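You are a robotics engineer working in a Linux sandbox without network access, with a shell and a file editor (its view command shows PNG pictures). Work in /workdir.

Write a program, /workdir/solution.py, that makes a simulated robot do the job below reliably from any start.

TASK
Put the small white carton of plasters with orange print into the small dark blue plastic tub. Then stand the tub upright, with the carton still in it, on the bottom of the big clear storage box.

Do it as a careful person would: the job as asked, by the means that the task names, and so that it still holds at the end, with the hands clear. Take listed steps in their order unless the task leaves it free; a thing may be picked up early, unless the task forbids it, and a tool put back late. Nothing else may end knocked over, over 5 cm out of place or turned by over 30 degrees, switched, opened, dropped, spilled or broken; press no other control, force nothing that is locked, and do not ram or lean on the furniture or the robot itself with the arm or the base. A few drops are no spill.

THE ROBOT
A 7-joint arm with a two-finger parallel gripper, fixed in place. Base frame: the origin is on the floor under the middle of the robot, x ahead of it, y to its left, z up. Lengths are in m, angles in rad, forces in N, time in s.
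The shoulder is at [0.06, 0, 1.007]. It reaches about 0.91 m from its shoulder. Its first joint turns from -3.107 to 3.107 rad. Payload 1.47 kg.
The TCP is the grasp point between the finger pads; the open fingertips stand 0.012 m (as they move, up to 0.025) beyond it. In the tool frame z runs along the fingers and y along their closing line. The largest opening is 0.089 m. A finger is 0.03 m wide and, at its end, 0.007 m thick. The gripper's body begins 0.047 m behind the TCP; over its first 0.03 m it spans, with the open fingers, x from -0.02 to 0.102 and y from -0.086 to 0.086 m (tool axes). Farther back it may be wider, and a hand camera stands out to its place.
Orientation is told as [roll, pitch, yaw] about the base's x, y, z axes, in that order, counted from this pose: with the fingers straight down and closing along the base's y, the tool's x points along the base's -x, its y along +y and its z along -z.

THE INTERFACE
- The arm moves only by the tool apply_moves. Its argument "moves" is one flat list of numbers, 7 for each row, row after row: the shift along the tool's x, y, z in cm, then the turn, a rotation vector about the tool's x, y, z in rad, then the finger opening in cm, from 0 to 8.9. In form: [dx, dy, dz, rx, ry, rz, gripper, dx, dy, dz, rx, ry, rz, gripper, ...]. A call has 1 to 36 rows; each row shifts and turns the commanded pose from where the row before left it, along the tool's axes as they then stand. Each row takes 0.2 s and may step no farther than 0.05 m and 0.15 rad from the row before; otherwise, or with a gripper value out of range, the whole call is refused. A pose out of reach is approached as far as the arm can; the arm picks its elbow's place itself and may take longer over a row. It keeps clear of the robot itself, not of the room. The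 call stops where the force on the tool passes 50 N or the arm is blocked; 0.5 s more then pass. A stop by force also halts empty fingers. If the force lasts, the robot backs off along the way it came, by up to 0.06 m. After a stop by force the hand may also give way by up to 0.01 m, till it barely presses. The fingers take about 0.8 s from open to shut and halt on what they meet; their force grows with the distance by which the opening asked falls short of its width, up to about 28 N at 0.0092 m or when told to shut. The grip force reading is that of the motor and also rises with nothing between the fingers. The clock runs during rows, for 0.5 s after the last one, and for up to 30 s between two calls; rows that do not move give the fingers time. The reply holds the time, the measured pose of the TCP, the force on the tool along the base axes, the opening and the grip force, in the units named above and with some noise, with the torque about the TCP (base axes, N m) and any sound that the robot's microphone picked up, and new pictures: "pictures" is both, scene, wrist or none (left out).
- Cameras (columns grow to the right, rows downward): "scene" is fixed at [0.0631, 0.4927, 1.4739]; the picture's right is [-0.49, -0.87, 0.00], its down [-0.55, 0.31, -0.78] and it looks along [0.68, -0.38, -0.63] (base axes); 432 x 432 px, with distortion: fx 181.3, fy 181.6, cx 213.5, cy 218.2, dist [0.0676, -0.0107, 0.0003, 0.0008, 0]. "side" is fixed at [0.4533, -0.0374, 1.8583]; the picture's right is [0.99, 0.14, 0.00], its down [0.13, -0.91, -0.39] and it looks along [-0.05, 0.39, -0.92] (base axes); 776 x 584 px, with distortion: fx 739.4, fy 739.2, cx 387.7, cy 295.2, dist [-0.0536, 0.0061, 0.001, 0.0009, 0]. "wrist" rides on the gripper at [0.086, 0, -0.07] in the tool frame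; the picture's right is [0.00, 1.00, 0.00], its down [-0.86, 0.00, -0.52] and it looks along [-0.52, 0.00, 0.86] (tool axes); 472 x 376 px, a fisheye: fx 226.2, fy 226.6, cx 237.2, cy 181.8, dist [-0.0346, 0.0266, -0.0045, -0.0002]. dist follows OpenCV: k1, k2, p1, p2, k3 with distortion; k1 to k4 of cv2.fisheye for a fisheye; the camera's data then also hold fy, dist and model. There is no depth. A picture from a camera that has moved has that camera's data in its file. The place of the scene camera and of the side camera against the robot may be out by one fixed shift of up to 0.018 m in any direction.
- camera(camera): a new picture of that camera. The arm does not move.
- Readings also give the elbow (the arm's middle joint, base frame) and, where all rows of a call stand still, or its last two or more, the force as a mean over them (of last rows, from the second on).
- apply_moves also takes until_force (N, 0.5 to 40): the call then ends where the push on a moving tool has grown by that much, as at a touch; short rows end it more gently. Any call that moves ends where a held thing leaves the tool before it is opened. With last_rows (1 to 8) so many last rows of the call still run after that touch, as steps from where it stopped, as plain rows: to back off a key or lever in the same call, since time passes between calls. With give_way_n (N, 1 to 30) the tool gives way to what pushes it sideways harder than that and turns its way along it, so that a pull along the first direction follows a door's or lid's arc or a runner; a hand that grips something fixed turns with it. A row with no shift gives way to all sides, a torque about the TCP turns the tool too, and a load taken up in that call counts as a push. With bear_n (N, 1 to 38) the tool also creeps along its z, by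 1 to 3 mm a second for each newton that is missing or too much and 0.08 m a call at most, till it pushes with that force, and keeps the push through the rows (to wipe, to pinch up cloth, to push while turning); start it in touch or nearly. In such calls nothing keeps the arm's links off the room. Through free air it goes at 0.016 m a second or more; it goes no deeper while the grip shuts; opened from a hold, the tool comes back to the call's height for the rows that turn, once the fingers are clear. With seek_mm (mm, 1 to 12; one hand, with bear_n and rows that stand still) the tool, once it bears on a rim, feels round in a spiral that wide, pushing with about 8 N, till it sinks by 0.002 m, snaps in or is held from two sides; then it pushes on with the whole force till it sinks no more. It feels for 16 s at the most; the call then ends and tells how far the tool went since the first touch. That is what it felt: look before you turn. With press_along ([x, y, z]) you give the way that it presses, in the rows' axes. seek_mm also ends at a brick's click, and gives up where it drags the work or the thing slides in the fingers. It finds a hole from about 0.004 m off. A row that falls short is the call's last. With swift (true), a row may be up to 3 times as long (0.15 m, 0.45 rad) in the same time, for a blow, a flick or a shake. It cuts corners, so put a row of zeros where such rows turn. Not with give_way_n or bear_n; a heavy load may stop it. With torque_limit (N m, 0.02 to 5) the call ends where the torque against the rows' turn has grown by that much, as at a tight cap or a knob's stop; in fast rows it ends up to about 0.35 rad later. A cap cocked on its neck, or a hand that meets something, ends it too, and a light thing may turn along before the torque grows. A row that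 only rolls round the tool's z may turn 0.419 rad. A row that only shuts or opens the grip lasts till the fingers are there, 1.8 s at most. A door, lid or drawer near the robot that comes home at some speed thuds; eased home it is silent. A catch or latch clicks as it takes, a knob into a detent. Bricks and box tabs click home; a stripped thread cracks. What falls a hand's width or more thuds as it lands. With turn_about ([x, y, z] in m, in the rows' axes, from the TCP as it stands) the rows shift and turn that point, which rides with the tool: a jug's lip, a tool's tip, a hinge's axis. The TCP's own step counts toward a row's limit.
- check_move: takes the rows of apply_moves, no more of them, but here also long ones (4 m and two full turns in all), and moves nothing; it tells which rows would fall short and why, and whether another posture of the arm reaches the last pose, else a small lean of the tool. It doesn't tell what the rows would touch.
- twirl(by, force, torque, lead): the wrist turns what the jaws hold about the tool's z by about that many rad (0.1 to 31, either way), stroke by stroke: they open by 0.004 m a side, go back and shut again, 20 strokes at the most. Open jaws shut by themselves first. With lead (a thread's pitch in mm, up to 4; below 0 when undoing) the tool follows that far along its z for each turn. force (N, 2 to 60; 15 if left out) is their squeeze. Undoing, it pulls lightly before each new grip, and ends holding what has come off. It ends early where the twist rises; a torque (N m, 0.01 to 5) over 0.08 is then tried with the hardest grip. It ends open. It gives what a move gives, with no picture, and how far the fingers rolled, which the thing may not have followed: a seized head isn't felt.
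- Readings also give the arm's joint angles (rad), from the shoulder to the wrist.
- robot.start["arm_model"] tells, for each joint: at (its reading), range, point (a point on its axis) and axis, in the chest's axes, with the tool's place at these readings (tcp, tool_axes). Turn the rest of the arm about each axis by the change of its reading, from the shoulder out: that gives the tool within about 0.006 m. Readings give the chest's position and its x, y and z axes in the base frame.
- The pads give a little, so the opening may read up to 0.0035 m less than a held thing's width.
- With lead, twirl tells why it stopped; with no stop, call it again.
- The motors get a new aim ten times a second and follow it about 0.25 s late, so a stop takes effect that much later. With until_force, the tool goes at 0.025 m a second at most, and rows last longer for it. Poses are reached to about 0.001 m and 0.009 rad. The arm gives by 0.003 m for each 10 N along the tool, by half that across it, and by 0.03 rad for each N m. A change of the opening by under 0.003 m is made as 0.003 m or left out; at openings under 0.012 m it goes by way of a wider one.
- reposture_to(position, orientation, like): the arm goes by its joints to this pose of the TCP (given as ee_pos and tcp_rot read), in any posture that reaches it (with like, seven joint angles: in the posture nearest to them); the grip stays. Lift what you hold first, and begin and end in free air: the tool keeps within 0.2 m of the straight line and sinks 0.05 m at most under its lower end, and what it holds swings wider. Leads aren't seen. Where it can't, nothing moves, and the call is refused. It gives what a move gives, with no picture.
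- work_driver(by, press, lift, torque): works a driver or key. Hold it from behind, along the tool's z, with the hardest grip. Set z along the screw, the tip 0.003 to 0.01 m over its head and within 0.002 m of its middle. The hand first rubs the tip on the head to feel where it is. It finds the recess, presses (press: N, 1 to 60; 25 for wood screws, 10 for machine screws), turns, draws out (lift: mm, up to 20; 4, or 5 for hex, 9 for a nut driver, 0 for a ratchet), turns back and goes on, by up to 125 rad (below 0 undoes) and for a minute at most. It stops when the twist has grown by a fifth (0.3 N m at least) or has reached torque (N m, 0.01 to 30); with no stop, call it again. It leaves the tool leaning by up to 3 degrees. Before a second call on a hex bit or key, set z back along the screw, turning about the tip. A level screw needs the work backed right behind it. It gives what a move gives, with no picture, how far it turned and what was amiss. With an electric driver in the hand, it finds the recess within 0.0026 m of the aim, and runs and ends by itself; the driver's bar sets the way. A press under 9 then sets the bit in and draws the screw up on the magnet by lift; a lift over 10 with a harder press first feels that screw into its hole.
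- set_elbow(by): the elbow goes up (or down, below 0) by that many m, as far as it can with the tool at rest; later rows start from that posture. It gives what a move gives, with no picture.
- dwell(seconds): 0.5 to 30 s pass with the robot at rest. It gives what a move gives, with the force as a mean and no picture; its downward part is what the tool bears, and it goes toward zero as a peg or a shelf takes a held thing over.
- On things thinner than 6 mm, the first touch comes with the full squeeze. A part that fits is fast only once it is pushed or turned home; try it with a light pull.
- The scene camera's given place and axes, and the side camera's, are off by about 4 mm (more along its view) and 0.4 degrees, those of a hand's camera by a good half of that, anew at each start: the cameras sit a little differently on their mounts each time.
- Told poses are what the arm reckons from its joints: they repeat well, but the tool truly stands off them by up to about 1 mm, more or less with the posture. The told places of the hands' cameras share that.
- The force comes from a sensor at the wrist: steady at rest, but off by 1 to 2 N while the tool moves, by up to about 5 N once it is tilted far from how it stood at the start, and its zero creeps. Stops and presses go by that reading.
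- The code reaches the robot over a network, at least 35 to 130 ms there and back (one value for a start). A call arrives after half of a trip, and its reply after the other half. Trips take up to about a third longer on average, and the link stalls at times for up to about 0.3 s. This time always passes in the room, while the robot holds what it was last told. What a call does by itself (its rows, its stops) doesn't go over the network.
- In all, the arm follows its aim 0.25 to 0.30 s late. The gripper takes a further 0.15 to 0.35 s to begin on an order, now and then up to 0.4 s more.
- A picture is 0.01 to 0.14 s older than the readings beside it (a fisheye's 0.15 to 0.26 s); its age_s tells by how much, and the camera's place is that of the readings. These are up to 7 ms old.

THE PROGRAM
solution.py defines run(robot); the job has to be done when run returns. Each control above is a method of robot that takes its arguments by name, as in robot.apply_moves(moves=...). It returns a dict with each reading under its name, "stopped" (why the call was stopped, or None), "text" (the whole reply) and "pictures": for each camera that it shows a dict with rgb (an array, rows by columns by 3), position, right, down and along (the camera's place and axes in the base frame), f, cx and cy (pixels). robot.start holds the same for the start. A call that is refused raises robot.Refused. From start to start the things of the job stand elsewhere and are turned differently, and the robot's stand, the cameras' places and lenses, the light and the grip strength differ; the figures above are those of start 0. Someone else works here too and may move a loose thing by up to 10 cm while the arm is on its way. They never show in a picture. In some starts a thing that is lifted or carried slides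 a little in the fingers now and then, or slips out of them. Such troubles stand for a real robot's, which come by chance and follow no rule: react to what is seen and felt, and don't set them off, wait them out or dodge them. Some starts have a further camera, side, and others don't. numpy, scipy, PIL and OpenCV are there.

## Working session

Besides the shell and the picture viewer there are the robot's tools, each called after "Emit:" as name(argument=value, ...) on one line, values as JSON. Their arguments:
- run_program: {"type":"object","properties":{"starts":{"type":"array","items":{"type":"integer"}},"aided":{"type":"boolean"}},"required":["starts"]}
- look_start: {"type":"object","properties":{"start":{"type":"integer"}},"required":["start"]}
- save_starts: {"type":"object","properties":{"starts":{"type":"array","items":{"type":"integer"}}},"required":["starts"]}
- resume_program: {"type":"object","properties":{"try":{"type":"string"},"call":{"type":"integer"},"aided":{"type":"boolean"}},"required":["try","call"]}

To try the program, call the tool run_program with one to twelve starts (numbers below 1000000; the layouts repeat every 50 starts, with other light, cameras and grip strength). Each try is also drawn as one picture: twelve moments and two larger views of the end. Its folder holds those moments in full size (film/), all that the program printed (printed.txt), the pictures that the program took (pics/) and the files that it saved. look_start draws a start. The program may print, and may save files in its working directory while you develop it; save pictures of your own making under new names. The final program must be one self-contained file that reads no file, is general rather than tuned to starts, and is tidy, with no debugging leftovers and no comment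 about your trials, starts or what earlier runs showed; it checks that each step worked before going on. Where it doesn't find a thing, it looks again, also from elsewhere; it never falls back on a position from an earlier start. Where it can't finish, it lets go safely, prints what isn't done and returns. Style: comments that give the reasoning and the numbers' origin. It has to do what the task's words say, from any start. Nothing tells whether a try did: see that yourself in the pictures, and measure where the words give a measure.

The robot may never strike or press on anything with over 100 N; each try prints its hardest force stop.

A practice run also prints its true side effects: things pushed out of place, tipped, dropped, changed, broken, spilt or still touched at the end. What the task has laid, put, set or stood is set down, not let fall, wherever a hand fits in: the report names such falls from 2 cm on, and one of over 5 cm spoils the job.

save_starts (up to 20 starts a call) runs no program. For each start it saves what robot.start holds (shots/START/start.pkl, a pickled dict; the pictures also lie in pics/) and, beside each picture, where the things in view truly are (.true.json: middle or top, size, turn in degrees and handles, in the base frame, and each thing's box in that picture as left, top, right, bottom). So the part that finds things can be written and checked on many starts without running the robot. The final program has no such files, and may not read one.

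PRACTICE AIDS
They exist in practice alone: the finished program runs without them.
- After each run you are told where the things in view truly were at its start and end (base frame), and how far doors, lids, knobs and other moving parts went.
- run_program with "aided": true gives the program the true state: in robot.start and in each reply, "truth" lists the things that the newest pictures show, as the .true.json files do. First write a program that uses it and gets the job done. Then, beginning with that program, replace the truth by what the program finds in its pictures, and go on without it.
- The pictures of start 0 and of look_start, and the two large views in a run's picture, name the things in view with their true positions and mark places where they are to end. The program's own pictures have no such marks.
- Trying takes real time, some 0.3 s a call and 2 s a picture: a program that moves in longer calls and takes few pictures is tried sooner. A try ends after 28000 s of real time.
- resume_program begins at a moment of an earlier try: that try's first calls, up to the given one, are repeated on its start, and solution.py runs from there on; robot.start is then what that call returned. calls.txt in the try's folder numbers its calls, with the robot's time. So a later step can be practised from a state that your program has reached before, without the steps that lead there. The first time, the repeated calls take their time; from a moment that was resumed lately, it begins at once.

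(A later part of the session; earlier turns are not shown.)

View /workdir/v/m_side.png

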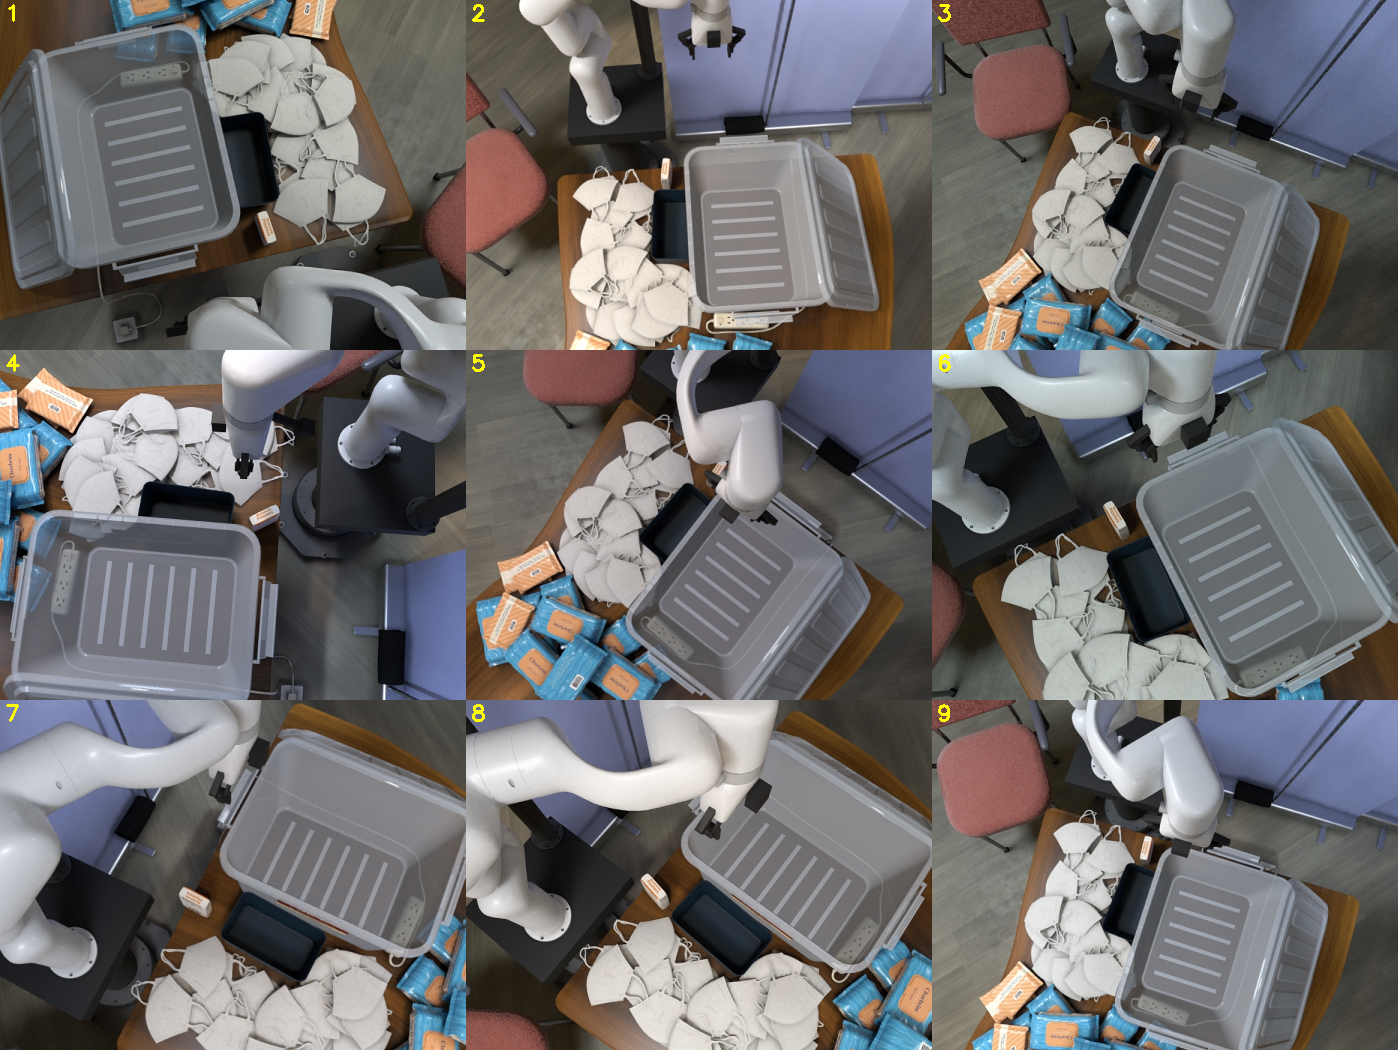

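View /workdir/v/m_wrist.png

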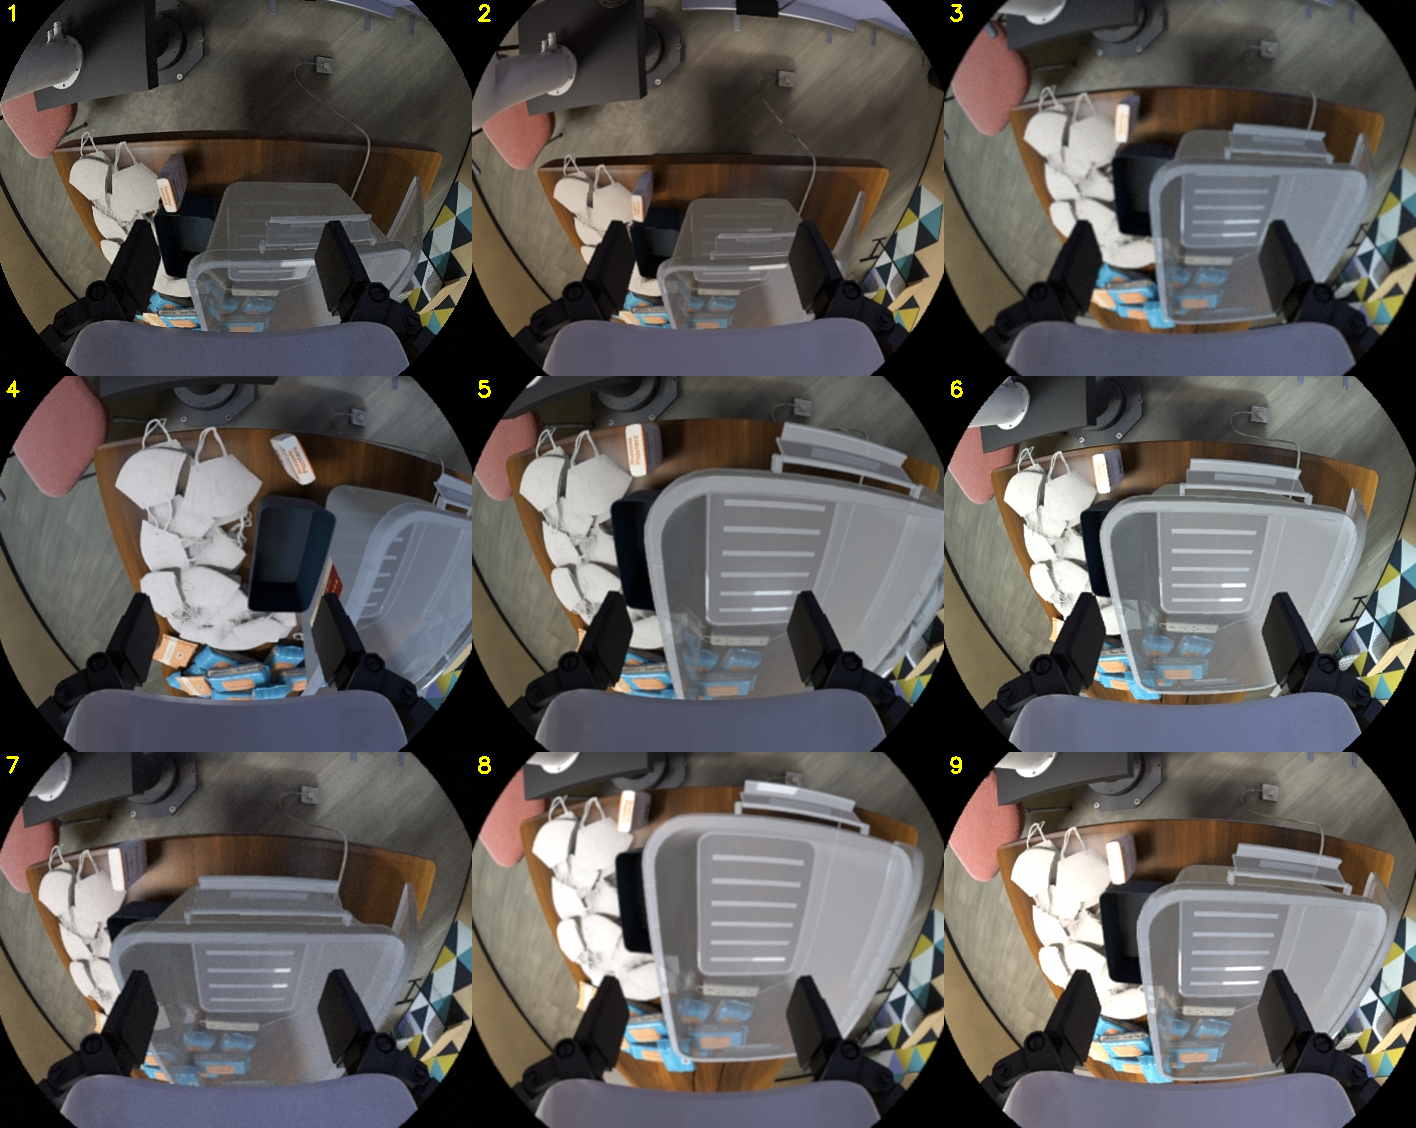

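View /workdir/v/m_scene.png

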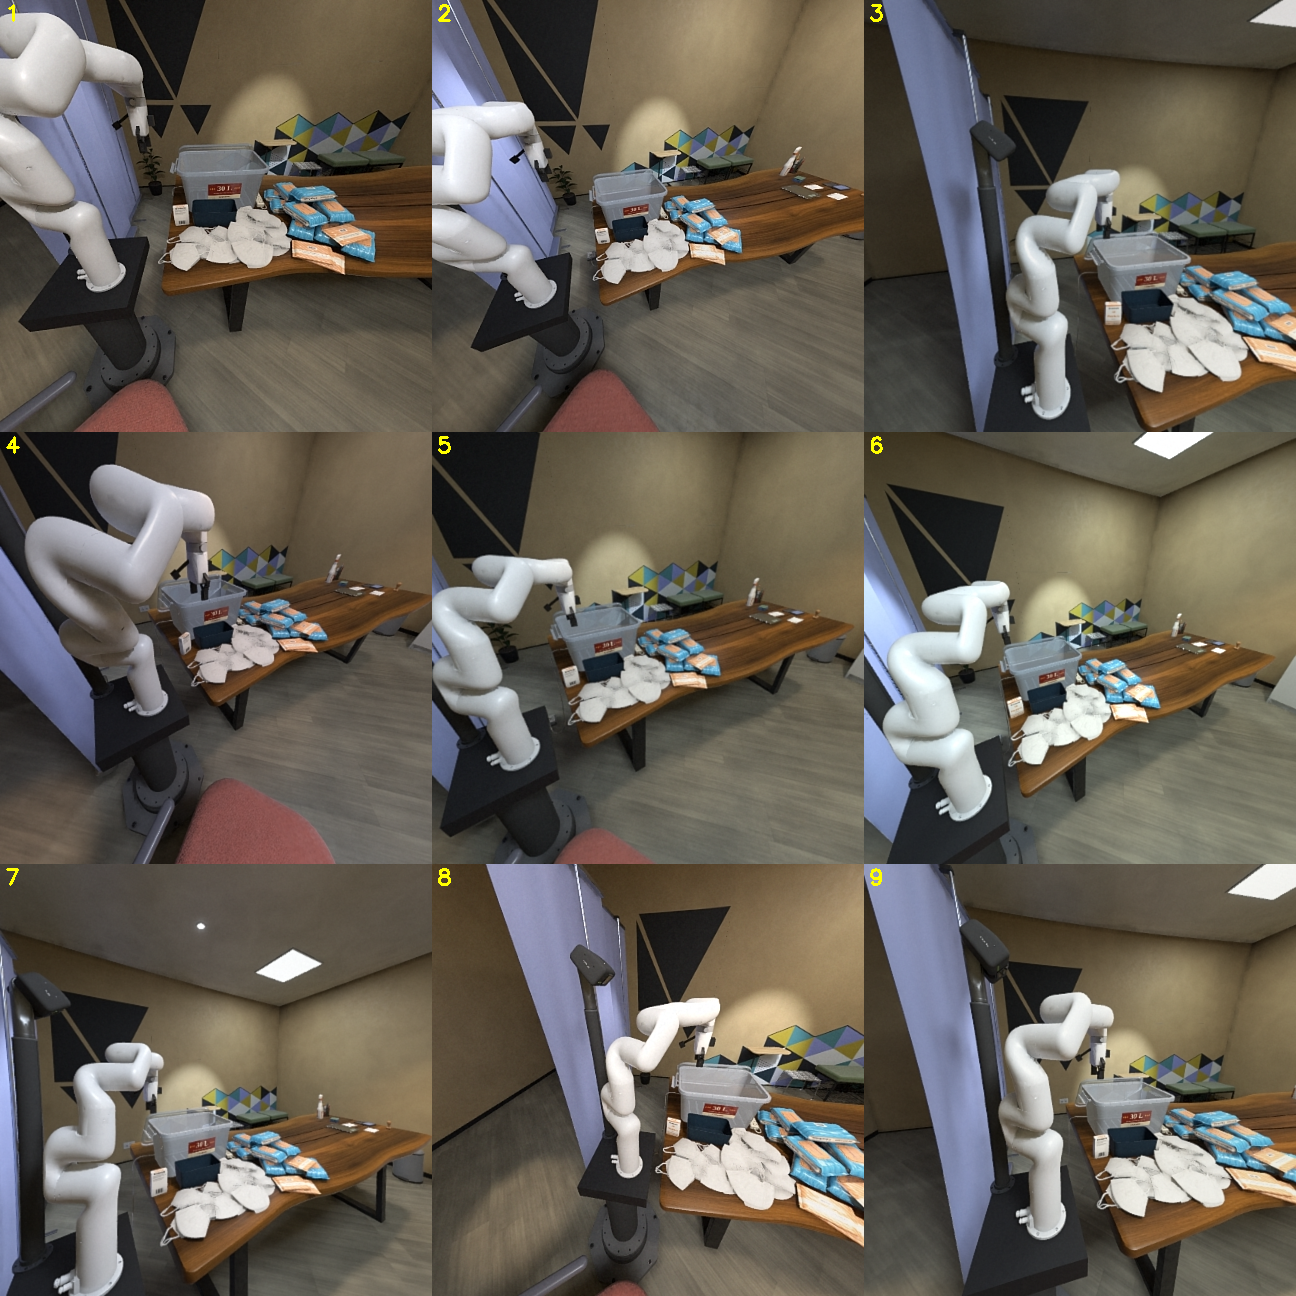

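```bash
cd /workdir; cat > devlib.py <<'E'
import numpy as np, cv2, pickle
from scipy.spatial.transform import Rotation as Rot
R0=np.diag([-1.,1,-1])
def rpy(r,p,y): return Rot.from_euler('xyz',[r,p,y]).as_matrix()@R0
def pose(s): return np.array(s['ee_pos'],float), rpy(*s['tcp_rot'])
class Arm:
    def __init__(s,robot): s.r=robot; s.s=robot.start; s.g=8.9; s.log=[]
    def rows(s,p,R,step=0.04,turn=0.14):
        p0,Ra=pose(s.s); rv=Rot.from_matrix(Ra.T@R).as_rotvec()
        n=max(1,int(np.ceil(max(np.linalg.norm(p-p0)/step,np.linalg.norm(rv)/turn))))
        out=[]
        for i in range(n):
            Ri=Ra@Rot.from_rotvec(rv*i/n).as_matrix()
            out.append([*(Ri.T@(p-p0)/n*100),*(rv/n),s.g])
        return out
    def go(s,p,R,pics='none',step=0.04,**kw):
        rows=s.rows(np.array(p,float),R,step)
        for k in range(0,len(rows),36):
            s.s=s.r.apply_moves(moves=[float(v) for r in rows[k:k+36] for v in r],pictures='none',**kw)
            if s.s['stopped']: break
        print('go',np.round(p,4),'->',s.s['text'].replace('\n',' | '))
        return s.s
    def grip(s,g,n=1):
        s.g=g; s.s=s.r.apply_moves(moves=[0,0,0,0,0,0,g]*n,pictures='none'); print('grip',g,s.s['text'].replace('\n',' | ')); return s.s
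    def cam(s,c,tag=''):
        o=s.r.camera(camera=c); s.log.append((tag,c,o)); return o
    def save(s): pickle.dump(s.log,open('log.pkl','wb'))
E
cat > exp1.py <<'E'
def run(robot):
    a=Arm(robot)
    a.go([0.40,0.0,1.2],rpy(0,0,0))
    a.go([0.55,0.2,1.3],rpy(0,-np.pi/2,0))
    o=a.cam('side','open_a'); print(o.keys(), o['text'])
    a.grip(2.6); a.cam('side','mid_a')
    a.grip(0); a.cam('side','shut_a'); a.cam('wrist','shut')
    R=rpy(0,-np.pi/2,0)@Rot.from_rotvec([0,0,np.pi/2]).as_matrix()
    a.go([0.55,0.2,1.3],R); a.cam('side','shut_b')
    a.grip(8.9); a.cam('side','open_b')
    a.go([0.55,0.2,1.3],rpy(0,-np.pi/2,0))
    a.go([0.45,0.15,1.15],rpy(0,0,0)); a.cam('wrist','v1')
    a.go([0.45,0.15,1.0],rpy(0,0,0)); a.cam('wrist','v2')
    a.go([0.60,0.2,1.0],rpy(0,0,0)); a.cam('wrist','v3')
    a.go([0.45,0.15,1.0],rpy(0,0,0))
    a.go([0.35,0.2,0.95],rpy(0,0,np.pi/2)); a.cam('wrist','v4')
    a.go([0.54,0.2,0.95],rpy(0,0,np.pi/2)); a.cam('wrist','v5')
    a.go([0.54,0.2,1.15],rpy(0,0,np.pi/2)); a.cam('wrist','v6')
    a.go([0.6,0.5,1.2],rpy(0,0,np.pi/2)); a.cam('wrist','v7')
    a.go([0.6,0.5,1.2],rpy(0,0,0)); a.cam('wrist','v8')
    a.save()
E
cat devlib.py exp1.py > solution.py
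```

```text
(no output)
```

Emit:
run_program(starts=[0], aided=true)

```text
start 0: the program ran to its end; ended at 35 s after 30 calls; force stops 0; side effects: none; picture: runs/003_start0/film.png
truly, at the start (base frame, m): box of plasters middle [0.347, 0.288, 0.812], turned 177.0 degrees; small plastic tub middle [0.54, 0.282, 0.805], turned -4.0 degrees; storage box top [0.597, 0.499, 0.764], turned -1.0 degrees; face mask middle [0.427, 0.043, 0.782], its own corners [[0.51, 0.034, 0.782], [0.403, -0.041, 0.779], [0.358, 0.108, 0.779], [0.493, 0.077, 0.785]], 100% lying open; face mask middle [0.356, 0.053, 0.761], its own corners [[0.293, 0.029, 0.751], [0.412, -0.015, 0.765], [0.391, 0.139, 0.764], [0.287, 0.059, 0.734]], 100% lying open; face mask middle [0.458, 0.065, 0.775], its own corners [[0.397, 0.031, 0.771], [0.534, 0.023, 0.768], [0.48, 0.155, 0.786], [0.381, 0.063, 0.772]], 100% lying open; face mask middle [0.545, 0.071, 0.78], its own corners [[0.538, 0.139, 0.778], [0.619, 0.027, 0.778], [0.477, 0.007, 0.774], [0.518, 0.14, 0.782]], 100% lying open; face mask middle [0.389, 0.156, 0.774], its own corners [[0.314, 0.155, 0.761], [0.429, 0.23, 0.772], [0.458, 0.091, 0.788], [0.324, 0.13, 0.764]], 100% lying open; face mask middle [0.498, 0.143, 0.763], its own corners [[0.501, 0.219, 0.761], [0.581, 0.114, 0.761], [0.43, 0.076, 0.766], [0.472, 0.216, 0.761]], 100% lying open; face mask middle [0.471, 0.17, 0.772], its own corners [[0.535, 0.21, 0.762], [0.402, 0.222, 0.761], [0.454, 0.076, 0.772], [0.541, 0.192, 0.782]], 100% lying open; face mask middle [0.579, 0.074, 0.776], its own corners [[0.513, 0.108, 0.786], [0.566, -0.011, 0.761], [0.67, 0.101, 0.786], [0.523, 0.129, 0.782]], 100% lying open; face mask middle [0.674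, 0.039, 0.794], its own corners [[0.732, 0.07, 0.796], [0.676, -0.042, 0.768], [0.584, 0.062, 0.801], [0.715, 0.108, 0.798]], 100% lying open; face mask middle [0.527, 0.127, 0.771], its own corners [[0.454, 0.118, 0.767], [0.57, 0.202, 0.779], [0.593, 0.061, 0.766], [0.46, 0.094, 0.767]], 100% lying open; face mask middle [0.665, 0.12, 0.796], its own corners [[0.743, 0.093, 0.794], [0.624, 0.046, 0.781], [0.61, 0.199, 0.807], [0.735, 0.128, 0.797]], 100% lying open; face mask middle [0.557, 0.121, 0.765], its own corners [[0.536, 0.049, 0.764], [0.64, 0.139, 0.765], [0.513, 0.205, 0.762], [0.511, 0.063, 0.766]], 100% lying open; face mask middle [0.669, 0.039, 0.781], its own corners [[0.614, 0.088, 0.793], [0.65, -0.042, 0.763], [0.761, 0.045, 0.779], [0.645, 0.102, 0.8]], 100% lying open
truly, at the end (base frame, m): box of plasters middle [0.347, 0.288, 0.812], turned 177.0 degrees; small plastic tub middle [0.54, 0.282, 0.805], turned -4.0 degrees; storage box top [0.597, 0.499, 0.764], turned -1.0 degrees; left box latch middle [0.35, 0.502, 0.972], turned to 150.1 degrees (shut 0.0, open 150.0); storage box middle [0.597, 0.499, 0.882], turned -1.0 degrees; face mask middle [0.73, 0.249, 0.787], its own corners [[0.787, 0.202, 0.78], [0.725, 0.333, 0.804], [0.643, 0.217, 0.787], [0.78, 0.193, 0.782]], 100% lying open; right box latch middle [0.837, 0.496, 0.968], turned to 176.0 degrees (shut 0.0, open 150.0); face mask middle [0.389, 0.156, 0.774], its own corners [[0.314, 0.155, 0.761], [0.429, 0.23, 0.772], [0.458, 0.091, 0.788], [0.324, 0.13, 0.764]], 100% lying open; face mask middle [0.471, 0.17, 0.772], its own corners [[0.535, 0.21, 0.762], [0.402, 0.222, 0.761], [0.454, 0.076, 0.772], [0.541, 0.192, 0.782]], 100% lying open; face mask middle [0.703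, 0.212, 0.794], its own corners [[0.702, 0.285, 0.799], [0.619, 0.188, 0.797], [0.768, 0.143, 0.793], [0.724, 0.285, 0.796]], 100% lying open; face mask middle [0.527, 0.127, 0.771], its own corners [[0.454, 0.118, 0.767], [0.57, 0.202, 0.779], [0.593, 0.061, 0.766], [0.46, 0.094, 0.767]], 100% lying open; face mask middle [0.557, 0.121, 0.765], its own corners [[0.536, 0.049, 0.764], [0.64, 0.139, 0.765], [0.513, 0.205, 0.762], [0.511, 0.063, 0.766]], 100% lying open; face mask middle [0.679, 0.2, 0.767], its own corners [[0.633, 0.138, 0.767], [0.768, 0.188, 0.765], [0.649, 0.288, 0.766], [0.615, 0.152, 0.77]], 100% lying open; face mask middle [0.737, 0.27, 0.802], its own corners [[0.666, 0.301, 0.8], [0.747, 0.185, 0.811], [0.826, 0.303, 0.789], [0.69, 0.326, 0.803]], 100% lying open; face mask middle [0.704, 0.247, 0.762], its own corners [[0.649, 0.193, 0.761], [0.671, 0.329, 0.765], [0.798, 0.24, 0.762], [0.68, 0.172, 0.761]], 100% lying open; face mask middle [0.665, 0.12, 0.796], its own corners [[0.743, 0.093, 0.794], [0.624, 0.046, 0.781], [0.61, 0.199, 0.807], [0.735, 0.128, 0.797]], 100% lying open
truly, parts that move: left box latch turns from 0 (shut) to 150 (open) degrees: 150.1 at the start, 150.1 to 150.1 on the way, 150.1 at the end; right box latch turns from 0 (shut) to 150 (open) degrees: 176 at the start, 176 to 176 on the way, 176 at the end
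0, 0.0001, 1.0069] | chest axes: [[1.0, 0.0, 0.0], [0.0, 1.0, 0.0], [0.0, 0.0, 1.0]]
go [0.54 0.2  0.95] -> time_s: 29.6 | ee_pos: [0.3891, 0.1997, 0.9502] | tcp_rot: [0.007, 0.0, 1.565] | ft_force: [-0.3, 0.0, 0.1] | moment: [-0.01, -0.03, 0.0] | width: 0.0887 | grasp_force: 0.1 | joint angles: [2.745, -2.019, -0.709, 2.199, -1.471, 2.512, -3.06] | elbow: [0.3331, -0.077, 0.9161] | out of reach, approached as far as the arm can: row 2 (row 2: joint 2, 7 at its end (1 is at the shoulder); short by 0.037 m and 0.0 rad) | joints allow a turn about the tool's z of: [6.283, 0.0] | chest position: [0.0, 0.0001, 1.0069] | chest axes: [[1.0, 0.0, 0.0], [0.0, 1.0, 0.0], [0.0, 0.0, 1.0]]
go [0.54 0.2  1.15] -> time_s: 30.7 | ee_pos: [0.3954, 0.1993, 0.9606] | tcp_rot: [0.007, 0.0, 1.565] | ft_force: [-0.3, 0.2, 0.0] | moment: [-0.03, -0.05, 0.0] | width: 0.0887 | grasp_force: 0.1 | joint angles: [2.805, -2.021, -0.648, 2.159, -1.491, 2.566, -3.063] | elbow: [0.337, -0.063, 0.917] | out of reach, approached as far as the arm can: row 1 (row 1: joint 2, 7 at its end (1 is at the shoulder); short by 0.023 m and 0.0 rad) | joints allow a turn about the tool's z of: [6.283, 0.0] | chest position: [0.0, 0.0001, 1.0069] | chest axes: [[1.0, 0.0, 0.0], [0.0, 1.0, 0.0], [0.0, 0.0, 1.0]]
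go [0.6 0.5 1.2] -> time_s: 31.8 | ee_pos: [0.404, 0.2112, 0.9691] | tcp_rot: [0.026, 0.002, 1.557] | ft_force: [-0.2, -0.5, 0.1] | moment: [0.06, -0.03, 0.0] | width: 0.0887 | grasp_force: 0.1 | joint angles: [2.904, -2.018, -0.586, 2.082, -1.538, 2.618, -3.06] | elbow: [0.342, -0.0381, 0.9198] | out of reach, approached as far as the arm can: row 1 (row 1: joint 2, 7 at its end (1 is at the shoulder); short by 0.022 m and 0.017 rad) | joints allow a turn about the tool's z of: [6.109, 0.0] | chest position: [0.0, 0.0001, 1.0069] | chest axes: [[1.0, 0.0, 0.0], [0.0, 1.0, 0.0], [0.0, 0.0, 1.0]]
go [0.6 0.5 1.2] -> time_s: 34.4 | ee_pos: [0.508, 0.3632, 1.0921] | tcp_rot: [0.016, 0.003, 0.733] | ft_force: [-0.2, 0.1, 0.3] | moment: [-0.01, -0.03, 0.0] | width: 0.0887 | grasp_force: 0.1 | joint angles: [3.063, -0.855, -1.595, 1.108, -0.887, 1.848, -2.752] | elbow: [0.285, 0.035, 1.198] | out of reach, approached as far as the arm can: row 7 (row 7: joint 1 at its end (1 is at the shoulder); short by 0.023 m and 0.087 rad) | joints allow a turn about the tool's z of: [5.76, -0.349] | chest position: [0.0, 0.0001, 1.0069] | chest axes: [[1.0, -0.0001, 0.0], [0.0001, 1.0, 0.0], [0.0, 0.0, 1.0]]
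```

```bash
cd /workdir; ls runs/003_start0 runs/003_start0/pics; cut -c1-420 runs/003_start0/printed.txt | sed 's/ft_force.*joint angles/J/; s/chest pos.*//' ; cat runs/003_start0/calls.txt | cut -c1-150 | head -8; python3 - <<'E'
import pickle,cv2,numpy as np
L=pickle.load(open('/workdir/runs/003_start0/log.pkl','rb'))
ims=[o['pictures'][c]['rgb'][:,:,::-1] for t,c,o in L if c=='side']
cv2.imwrite('/workdir/v/a.png',np.vstack([np.hstack([ims[0],ims[1]]),np.hstack([ims[3],ims[4]])]))
ims=[o['pictures'][c]['rgb'][:,:,::-1] for t,c,o in L if c=='wrist']
cv2.imwrite('/workdir/v/b.png',np.vstack([np.hstack(ims[0:3]),np.hstack(ims[3:6])]))
E
```

```text
runs/003_start0:
calls.txt
film
film.png
log.pkl
pics
printed.txt
solution.py

runs/003_start0/pics:
000_scene.json
000_scene.png
000_side.json
000_side.png
000_wrist.json
000_wrist.png
003_side.json
003_side.png
006_side.json
006_side.png
008_side.json
008_side.png
009_wrist.json
009_wrist.png
012_side.json
012_side.png
014_side.json
014_side.png
018_wrist.json
018_wrist.png
020_wrist.json
020_wrist.png
023_wrist.json
023_wrist.png
026_wrist.json
026_wrist.png
029_wrist.json
029_wrist.png
031_wrist.json
031_wrist.png
033_wrist.json
033_wrist.png
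036_wrist.json
036_wrist.png
go [0.4 0.  1.2] -> time_s: 1.6 | ee_pos: [0.4003, -0.0005, 1.2] | tcp_rot: [0.0, 0.0, 0.0] | J: [1.248, -0.616, -0.735, 1.695, -0.422, 1.902, -2.674] | elbow: [0.0501, -0.142, 1.2691] | joints allow a turn about the tool's z of: [6.283, -1.222] | 
go [0.55 0.2  1.3 ] -> time_s: 4.7 | ee_pos: [0.55, 0.2001, 1.3005] | tcp_rot: [0.939, -1.571, -0.941] | J: [0.993, -0.48, -0.361, 2.166, -1.902, 0.705, -1.353] | elbow: [0.0251, -0.0868, 1.2899] | joints allow a turn about the tool's z of: [4.538, -1.745] | 
dict_keys(['stopped', 'text', 'taken', 'truth', 'pictures']) taken
grip 2.6 time_s: 6.5 | ee_pos: [0.5498, 0.2001, 1.3001] | tcp_rot: [0.372, -1.571, -0.372] | J: [0.993, -0.48, -0.361, 2.168, -1.904, 0.705, -1.353] | elbow: [0.0251, -0.0868, 1.2899] | joints allow a turn about the tool's z of: [4.538, -1.745] | 
grip 0 time_s: 8.2 | ee_pos: [0.5498, 0.2001, 1.3001] | tcp_rot: [0.384, -1.571, -0.384] | J: [0.993, -0.48, -0.361, 2.168, -1.904, 0.705, -1.353] | elbow: [0.0251, -0.0868, 1.2899] | joints allow a turn about the tool's z of: [4.538, -1.745] | 
go [0.55 0.2  1.3 ] -> time_s: 11.7 | ee_pos: [0.5498, 0.2006, 1.3001] | tcp_rot: [1.569, -0.003, -1.573] | J: [1.145, -0.513, -0.463, 2.175, -1.929, 0.775, 0.187] | elbow: [0.039, -0.1032, 1.2851] | joints allow a turn about the tool's z of: [2.967, -3.316] | 
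grip 8.9 time_s: 13.8 | ee_pos: [0.5496, 0.2007, 1.3] | tcp_rot: [1.569, -0.002, -1.573] | J: [1.145, -0.513, -0.463, 2.175, -1.929, 0.777, 0.188] | elbow: [0.039, -0.1032, 1.2851] | joints allow a turn about the tool's z of: [2.967, -3.316] | 
go [0.55 0.2  1.3 ] -> time_s: 17.1 | ee_pos: [0.5497, 0.1995, 1.299] | tcp_rot: [-2.656, -1.567, 2.662] | J: [0.958, -0.478, -0.344, 2.173, -1.915, 0.682, -1.337] | elbow: [0.0221, -0.0851, 1.29] | joints allow a turn about the tool's z of: [4.538, -1.745] | 
go [0.45 0.15 1.15] -> time_s: 20.2 | ee_pos: [0.4495, 0.1512, 1.1506] | tcp_rot: [0.003, -0.004, -0.007] | J: [1.319, -0.262, -0.791, 1.693, -0.185, 1.628, -2.599] | elbow: [0.0859, -0.0479, 1.2999] | joints allow a turn about the tool's z of: [5.76, -1.222] | 
go [0.45 0.15 1.  ] -> time_s: 21.8 | ee_pos: [0.4496, 0.1493, 1.0001] | tcp_rot: [-0.002, 0.004, 0.0] | J: [1.307, -0.304, -0.848, 2.143, -0.241, 1.215, -2.573] | elbow: [0.084, -0.0631, 1.2968] | joints allow a turn about the tool's z of: [5.76, -1.222] | 
go [0.6 0.2 1. ] -> time_s: 23.4 | ee_pos: [0.5999, 0.2007, 1.0004] | tcp_rot: [0.0, 0.004, 0.0] | J: [1.031, 0.492, -0.892, 1.475, 0.386, 1.363, -3.026] | elbow: [0.181, 0.123, 1.2501] | joints allow a turn about the tool's z of: [6.283, 0.0] | 
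go [0.45 0.15 1.  ] -> time_s: 25.2 | ee_pos: [0.4499, 0.15, 0.9998] | tcp_rot: [0.005, -0.005, 0.002] | J: [1.363, -0.332, -0.892, 2.15, -0.272, 1.21, -2.546] | elbow: [0.0868, -0.0719, 1.295] | joints allow a turn about the tool's z of: [5.76, -1.222] | 
go [0.35 0.2  0.95] -> time_s: 28.4 | ee_pos: [0.3493, 0.1998, 0.9491] | tcp_rot: [0.0, -0.002, 1.571] | J: [2.405, -1.689, -0.96, 2.332, -1.21, 2.086, -3.058] | elbow: [0.3071, -0.1661, 1.002] | joints allow a turn about the tool's z of: [6.283, 0.0] | 
go [0.54 0.2  0.95] -> time_s: 29.6 | ee_pos: [0.3891, 0.1997, 0.9502] | tcp_rot: [0.007, 0.0, 1.565] | J: [2.745, -2.019, -0.709, 2.199, -1.471, 2.512, -3.06] | elbow: [0.3331, -0.077, 0.9161] | out of reach, approached as far as the arm can: row 2 (row 2: joint 2, 7 at its end (1 is at the shoulder); short by 0.
go [0.54 0.2  1.15] -> time_s: 30.7 | ee_pos: [0.3954, 0.1993, 0.9606] | tcp_rot: [0.007, 0.0, 1.565] | J: [2.805, -2.021, -0.648, 2.159, -1.491, 2.566, -3.063] | elbow: [0.337, -0.063, 0.917] | out of reach, approached as far as the arm can: row 1 (row 1: joint 2, 7 at its end (1 is at the shoulder); short by 0.0
go [0.6 0.5 1.2] -> time_s: 31.8 | ee_pos: [0.404, 0.2112, 0.9691] | tcp_rot: [0.026, 0.002, 1.557] | J: [2.904, -2.018, -0.586, 2.082, -1.538, 2.618, -3.06] | elbow: [0.342, -0.0381, 0.9198] | out of reach, approached as far as the arm can: row 1 (row 1: joint 2, 7 at its end (1 is at the shoulder); short by 0.02
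go [0.6 0.5 1.2] -> time_s: 34.4 | ee_pos: [0.508, 0.3632, 1.0921] | tcp_rot: [0.016, 0.003, 0.733] | J: [3.063, -0.855, -1.595, 1.108, -0.887, 1.848, -2.752] | elbow: [0.285, 0.035, 1.198] | out of reach, approached as far as the arm can: row 7 (row 7: joint 1 at its end (1 is at the shoulder); short by 0.023 m a
1 1.6 s apply_moves
2 4.7 s apply_moves
3 4.8 s camera
4 6.5 s apply_moves
5 6.7 s camera
6 8.2 s apply_moves
7 8.3 s camera
8 8.5 s camera
```

View /workdir/v/a.png

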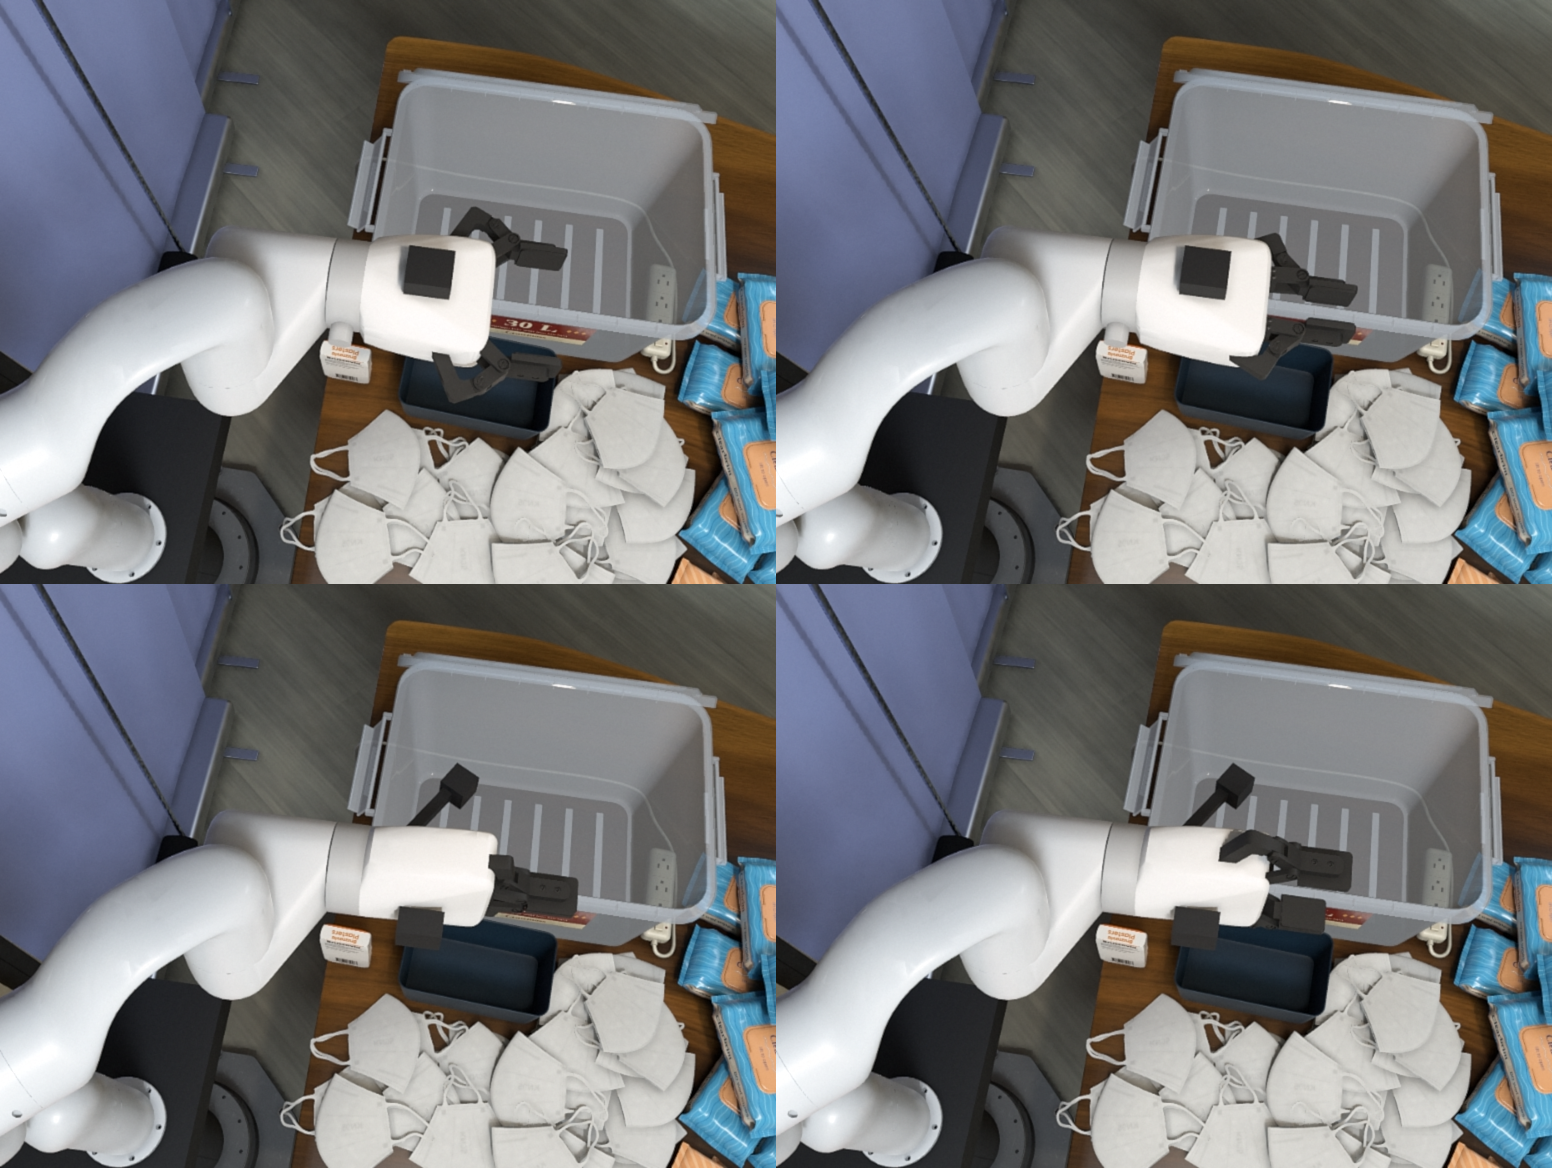

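View /workdir/v/b.png

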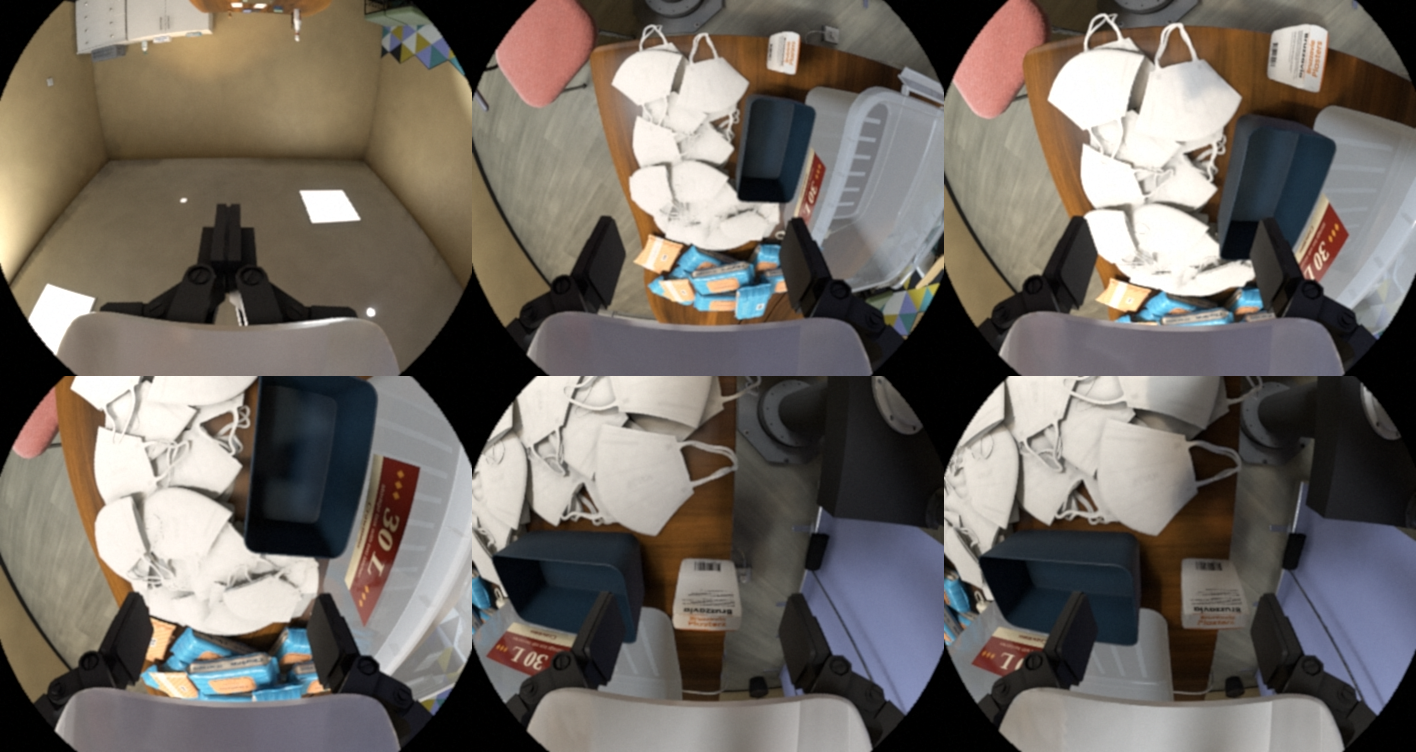

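```bash
cd /workdir; cat > geo.py <<'E'
import numpy as np, cv2, pickle
from scipy.spatial.transform import Rotation as Rot
from devlib import *
def proj(p,P):
    P=np.asarray(P,float); d=P-p['position']
    x,y,z=d@p['right'],d@p['down'],d@p['along']; k=p['dist']
    if p['model']=='fisheye':
        r=np.hypot(x,y)+1e-12; t=np.arctan2(r,z); t2=t*t
        s=t*(1+t2*(k[0]+t2*(k[1]+t2*(k[2]+t2*k[3]))))/r; u,v=x*s,y*s
    else:
        a,b=x/z,y/z; r2=a*a+b*b; s=1+r2*(k[0]+r2*(k[1]+r2*k[4]))
        u=a*s+2*k[2]*a*b+k[3]*(r2+2*a*a); v=b*s+k[2]*(r2+2*b*b)+2*k[3]*a*b
    return np.stack([p['cx']+p['f']*u,p['cy']+p['fy']*v],-1)
def ray(p,uv):
    uv=np.asarray(uv,float).reshape(-1,1,2); K=np.array([[p['f'],0,p['cx']],[0,p['fy'],p['cy']],[0,0,1]])
    n=(cv2.fisheye.undistortPoints(uv,K,np.array(p['dist'])) if p['model']=='fisheye' else cv2.undistortPoints(uv,K,np.array(p['dist']))).reshape(-1,2)
    d=n[:,:1]*p['right']+n[:,1:]*p['down']+p['along']; return d/np.linalg.norm(d,axis=1,keepdims=True)
def rect(p,o,ex,ey,w,h,res):
    u,v=np.meshgrid(np.arange(w)*res,np.arange(h)*res)
    P=np.array(o)+u[...,None]*np.array(ex)+v[...,None]*np.array(ey)
    m=proj(p,P).astype(np.float32)
    return cv2.remap(p['rgb'][:,:,::-1].copy(),m[...,0],m[...,1],cv2.INTER_CUBIC)
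E
python3 - <<'E'
import sys; sys.path.insert(0,'/workdir')
from geo import *
L={t:o['pictures'][c] for t,c,o in pickle.load(open('/workdir/runs/003_start0/log.pkl','rb'))}
ims=[]
for t in ['open_a','mid_a','shut_b']:
    im=rect(L[t],[0.25,0.32,1.3],[1,0,0],[0,-1,0],680,480,0.0005)
    for x in range(0,680,40): cv2.line(im,(x,0),(x,479),(0,255,0) if x==600 else (0,120,255),1) if x%80==40 else None
    for y in range(0,480,40): cv2.line(im,(0,y),(679,y),(0,255,0) if y==240 else (0,120,255),1) if y%80==0 else None
    ims.append(im)
cv2.imwrite('/workdir/v/a.png',np.hstack([ims[1],ims[2]]))
E
```

```text
(no output)
```

View /workdir/v/a.png

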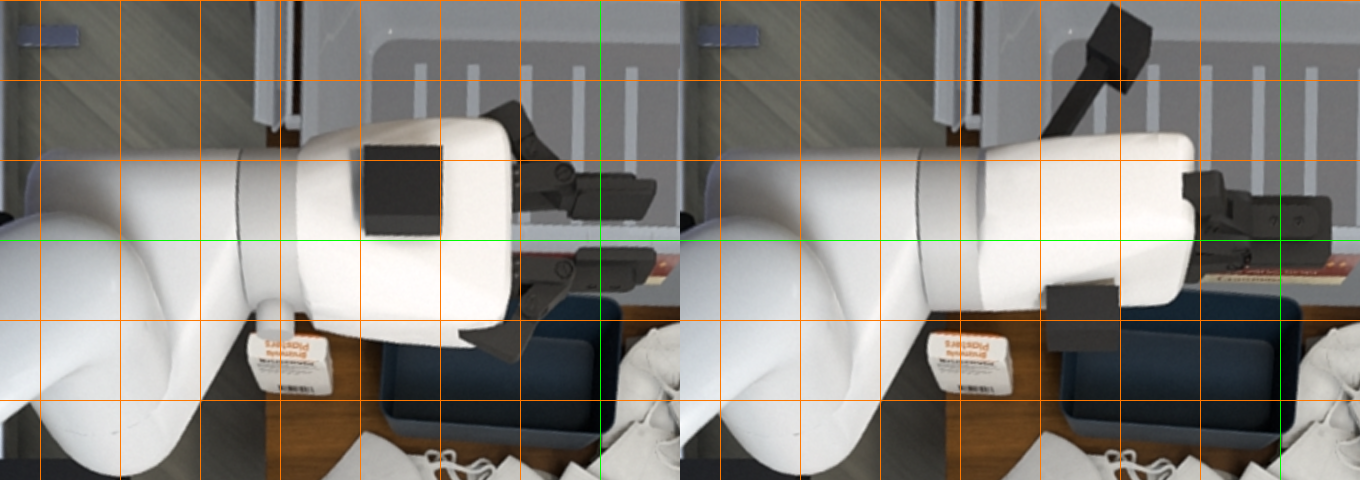

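```bash
cd /workdir; cat >> devlib.py <<'E'
class Kin:
    def __init__(s,start):
        m=start['arm_model']; s.at=np.array(m['at']); s.rng=np.array(m['range']); c=np.array(start['chest position'])
        s.pt=np.array(m['point'])+c; s.ax=np.array(m['axis']); s.ax/=np.linalg.norm(s.ax,axis=1,keepdims=True)
        s.tcp=np.array(m['tcp'])+c; s.R=np.array(m['tool_axes']).T
    def fk(s,q):
        R=np.eye(3); t=np.zeros(3); P=[];A=[]
        for i in range(7):
            P.append(R@s.pt[i]+t); A.append(R@s.ax[i])
            Ri=cv2.Rodrigues(s.ax[i]*(q[i]-s.at[i]))[0]
            t=t+R@(s.pt[i]-Ri@s.pt[i]); R=R@Ri
        return R@s.tcp+t,R@s.R,np.array(P),np.array(A)
    def ik(s,p,R,q,pref=None,it=60):
        q=np.array(q,float)
        for k in range(it):
            p0,Ra,P,A=s.fk(q); e=np.r_[p-p0,0.3*cv2.Rodrigues(R@Ra.T)[0].ravel()]
            J=np.vstack([np.cross(A,p0-P).T,0.3*A.T]); Ji=J.T@np.linalg.inv(J@J.T+1e-5*np.eye(6))
            dq=Ji@e
            if pref is not None and k<it-8: dq+=(np.eye(7)-Ji@J)@(0.3*pref(q))
            q+=dq*min(1,0.3/np.abs(dq).max())
        return q,np.linalg.norm(e)
def posture(a,p,R):
    K=Kin(a.r.start); best=None
    az=np.arctan2(p[1],p[0]-0.06)
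    for q7 in(-2,0,2):
        q,e=K.ik(np.array(p),R,[az+0.3,-0.2,-0.3,1.8,0,1.4,q7],lambda q:np.array([0,0,-0.3-q[2],0,0,0,0]))
        q[6]=(q[6]+np.pi)%(2*np.pi)-np.pi
        if e<1e-3: best=q;break
    ang=Rot.from_matrix(R@R0).as_euler('xyz')
    a.s=a.r.reposture_to(position=list(map(float,p)),orientation=list(map(float,ang)),like=list(map(float,np.clip(best,-3.05,3.05))))
    print('rep',best.round(2),a.s['text'].replace('\n',' | '))
E
cat > exp2.py <<'E'
def run(robot):
    a=Arm(robot)
    posture(a,[0.45,0.15,1.15],rpy(0,0,0))
    a.go([0.45,0.15,1.2],rpy(0,0.4,0));  a.go([0.59,0.5,1.2],rpy(0,0.45,0)); a.cam('wrist','box1')
    a.go([0.65,0.5,1.1],rpy(0,0.45,0)); a.cam('wrist','box2')
    a.go([0.45,0.3,1.15],rpy(0,0.0,0)); a.cam('wrist','box3')
    a.go([0.35,0.15,1.15],rpy(0,0.0,0));
    a.go([0.28,0.22,0.95],rpy(0,-0.5,0)); a.cam('wrist','side')
    a.go([0.4,0.1,1.1],rpy(0,0.0,0));
    posture(a,[0.45,0.1,1.1],rpy(0,0,np.pi/2))
    a.go([0.54,0.22,0.92],rpy(0,0,np.pi/2)); a.cam('wrist','tub1')
    a.go([0.54,0.2,0.92],rpy(0,-0.6,np.pi/2)); a.cam('wrist','tub2')
    a.go([0.54,0.2,1.05],rpy(0,0.2,np.pi/2)); a.cam('wrist','tub3')
    a.go([0.36,0.23,0.92],rpy(0,-0.3,np.pi/2)); a.cam('wrist','c1')
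    a.go([0.36,0.23,1.0],rpy(0,0.3,np.pi/2)); a.cam('wrist','c2')
    a.go([0.45,0.15,1.1],rpy(0,0.,np.pi/2)); a.cam('wrist','all')
    a.save()
E
cat devlib.py exp2.py > solution.py
python3 - <<'E'
import pickle
for i in range(0,40,3):
    s=pickle.load(open(f'/workdir/shots/{i}/start.pkl','rb')); print(i,s['ee_pos'],s['joint angles'],s['elbow'])
E
```

```text
0 [0.3869, -0.0595, 1.0868] [1.122, -0.892, -0.789, 2.112, -0.592, 1.719, -2.683] [0.005, -0.201, 1.22]
3 [0.3388, 0.3155, 1.1707] [0.827, -0.136, 0.017, 1.6, 0.002, 1.676, -2.297] [0.0679, 0.0101, 1.304]
6 [0.2878, 0.4233, 1.1634] [0.983, 0.07, 0.101, 1.393, -0.007, 1.679, -2.056] [0.0958, 0.0631, 1.296]
9 [0.3333, 0.3209, 1.1378] [0.838, -0.164, 0.024, 1.728, 0.003, 1.578, -2.279] [0.0618, 0.0041, 1.3051]
12 [0.364, 0.2258, 1.1004] [0.96, -0.344, -0.26, 1.991, -0.087, 1.484, -2.419] [0.0419, -0.0499, 1.3001]
15 [0.3522, 0.4015, 1.1335] [0.939, 0.094, 0.003, 1.449, 0.0, 1.597, -2.199] [0.107, 0.0649, 1.2942]
18 [0.1509, 0.4453, 1.068] [1.36, -0.086, 0.01, 1.845, 0.0, 1.381, -1.773] [0.0649, 0.027, 1.3034]
21 [0.3811, 0.1777, 1.1185] [1.192, -0.433, -0.518, 1.96, -0.209, 1.562, -2.426] [0.0541, -0.0849, 1.2921]
24 [0.312, -0.0706, 1.1446] [-1.504, -0.974, 0.565, 2.066, 0.49, 1.927, 2.161] [0.074, 0.2192, 1.208]
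27 [0.323, 0.3315, 1.1372] [0.901, -0.159, 0.0, 1.724, 0.0, 1.578, -2.241] [0.063, 0.0039, 1.305]
30 [0.4756, 0.2428, 1.1438] [0.389, 0.049, 0.145, 1.475, -0.007, 1.618, -2.608] [0.1191, 0.032, 1.2971]
33 [0.388, -0.0499, 1.1203] [-1.655, -0.99, 0.78, 1.986, 0.668, 1.899, 2.234] [0.115, 0.2202, 1.1991]
36 [0.3716, 0.0137, 1.1255] [1.367, -0.913, -0.709, 2.03, -0.564, 1.841, -2.426] [0.0509, -0.2099, 1.2181]
39 [0.3917, 0.0051, 1.0667] [1.435, -1.025, -0.829, 2.159, -0.695, 1.763, -2.381] [0.067, -0.235, 1.19]
```

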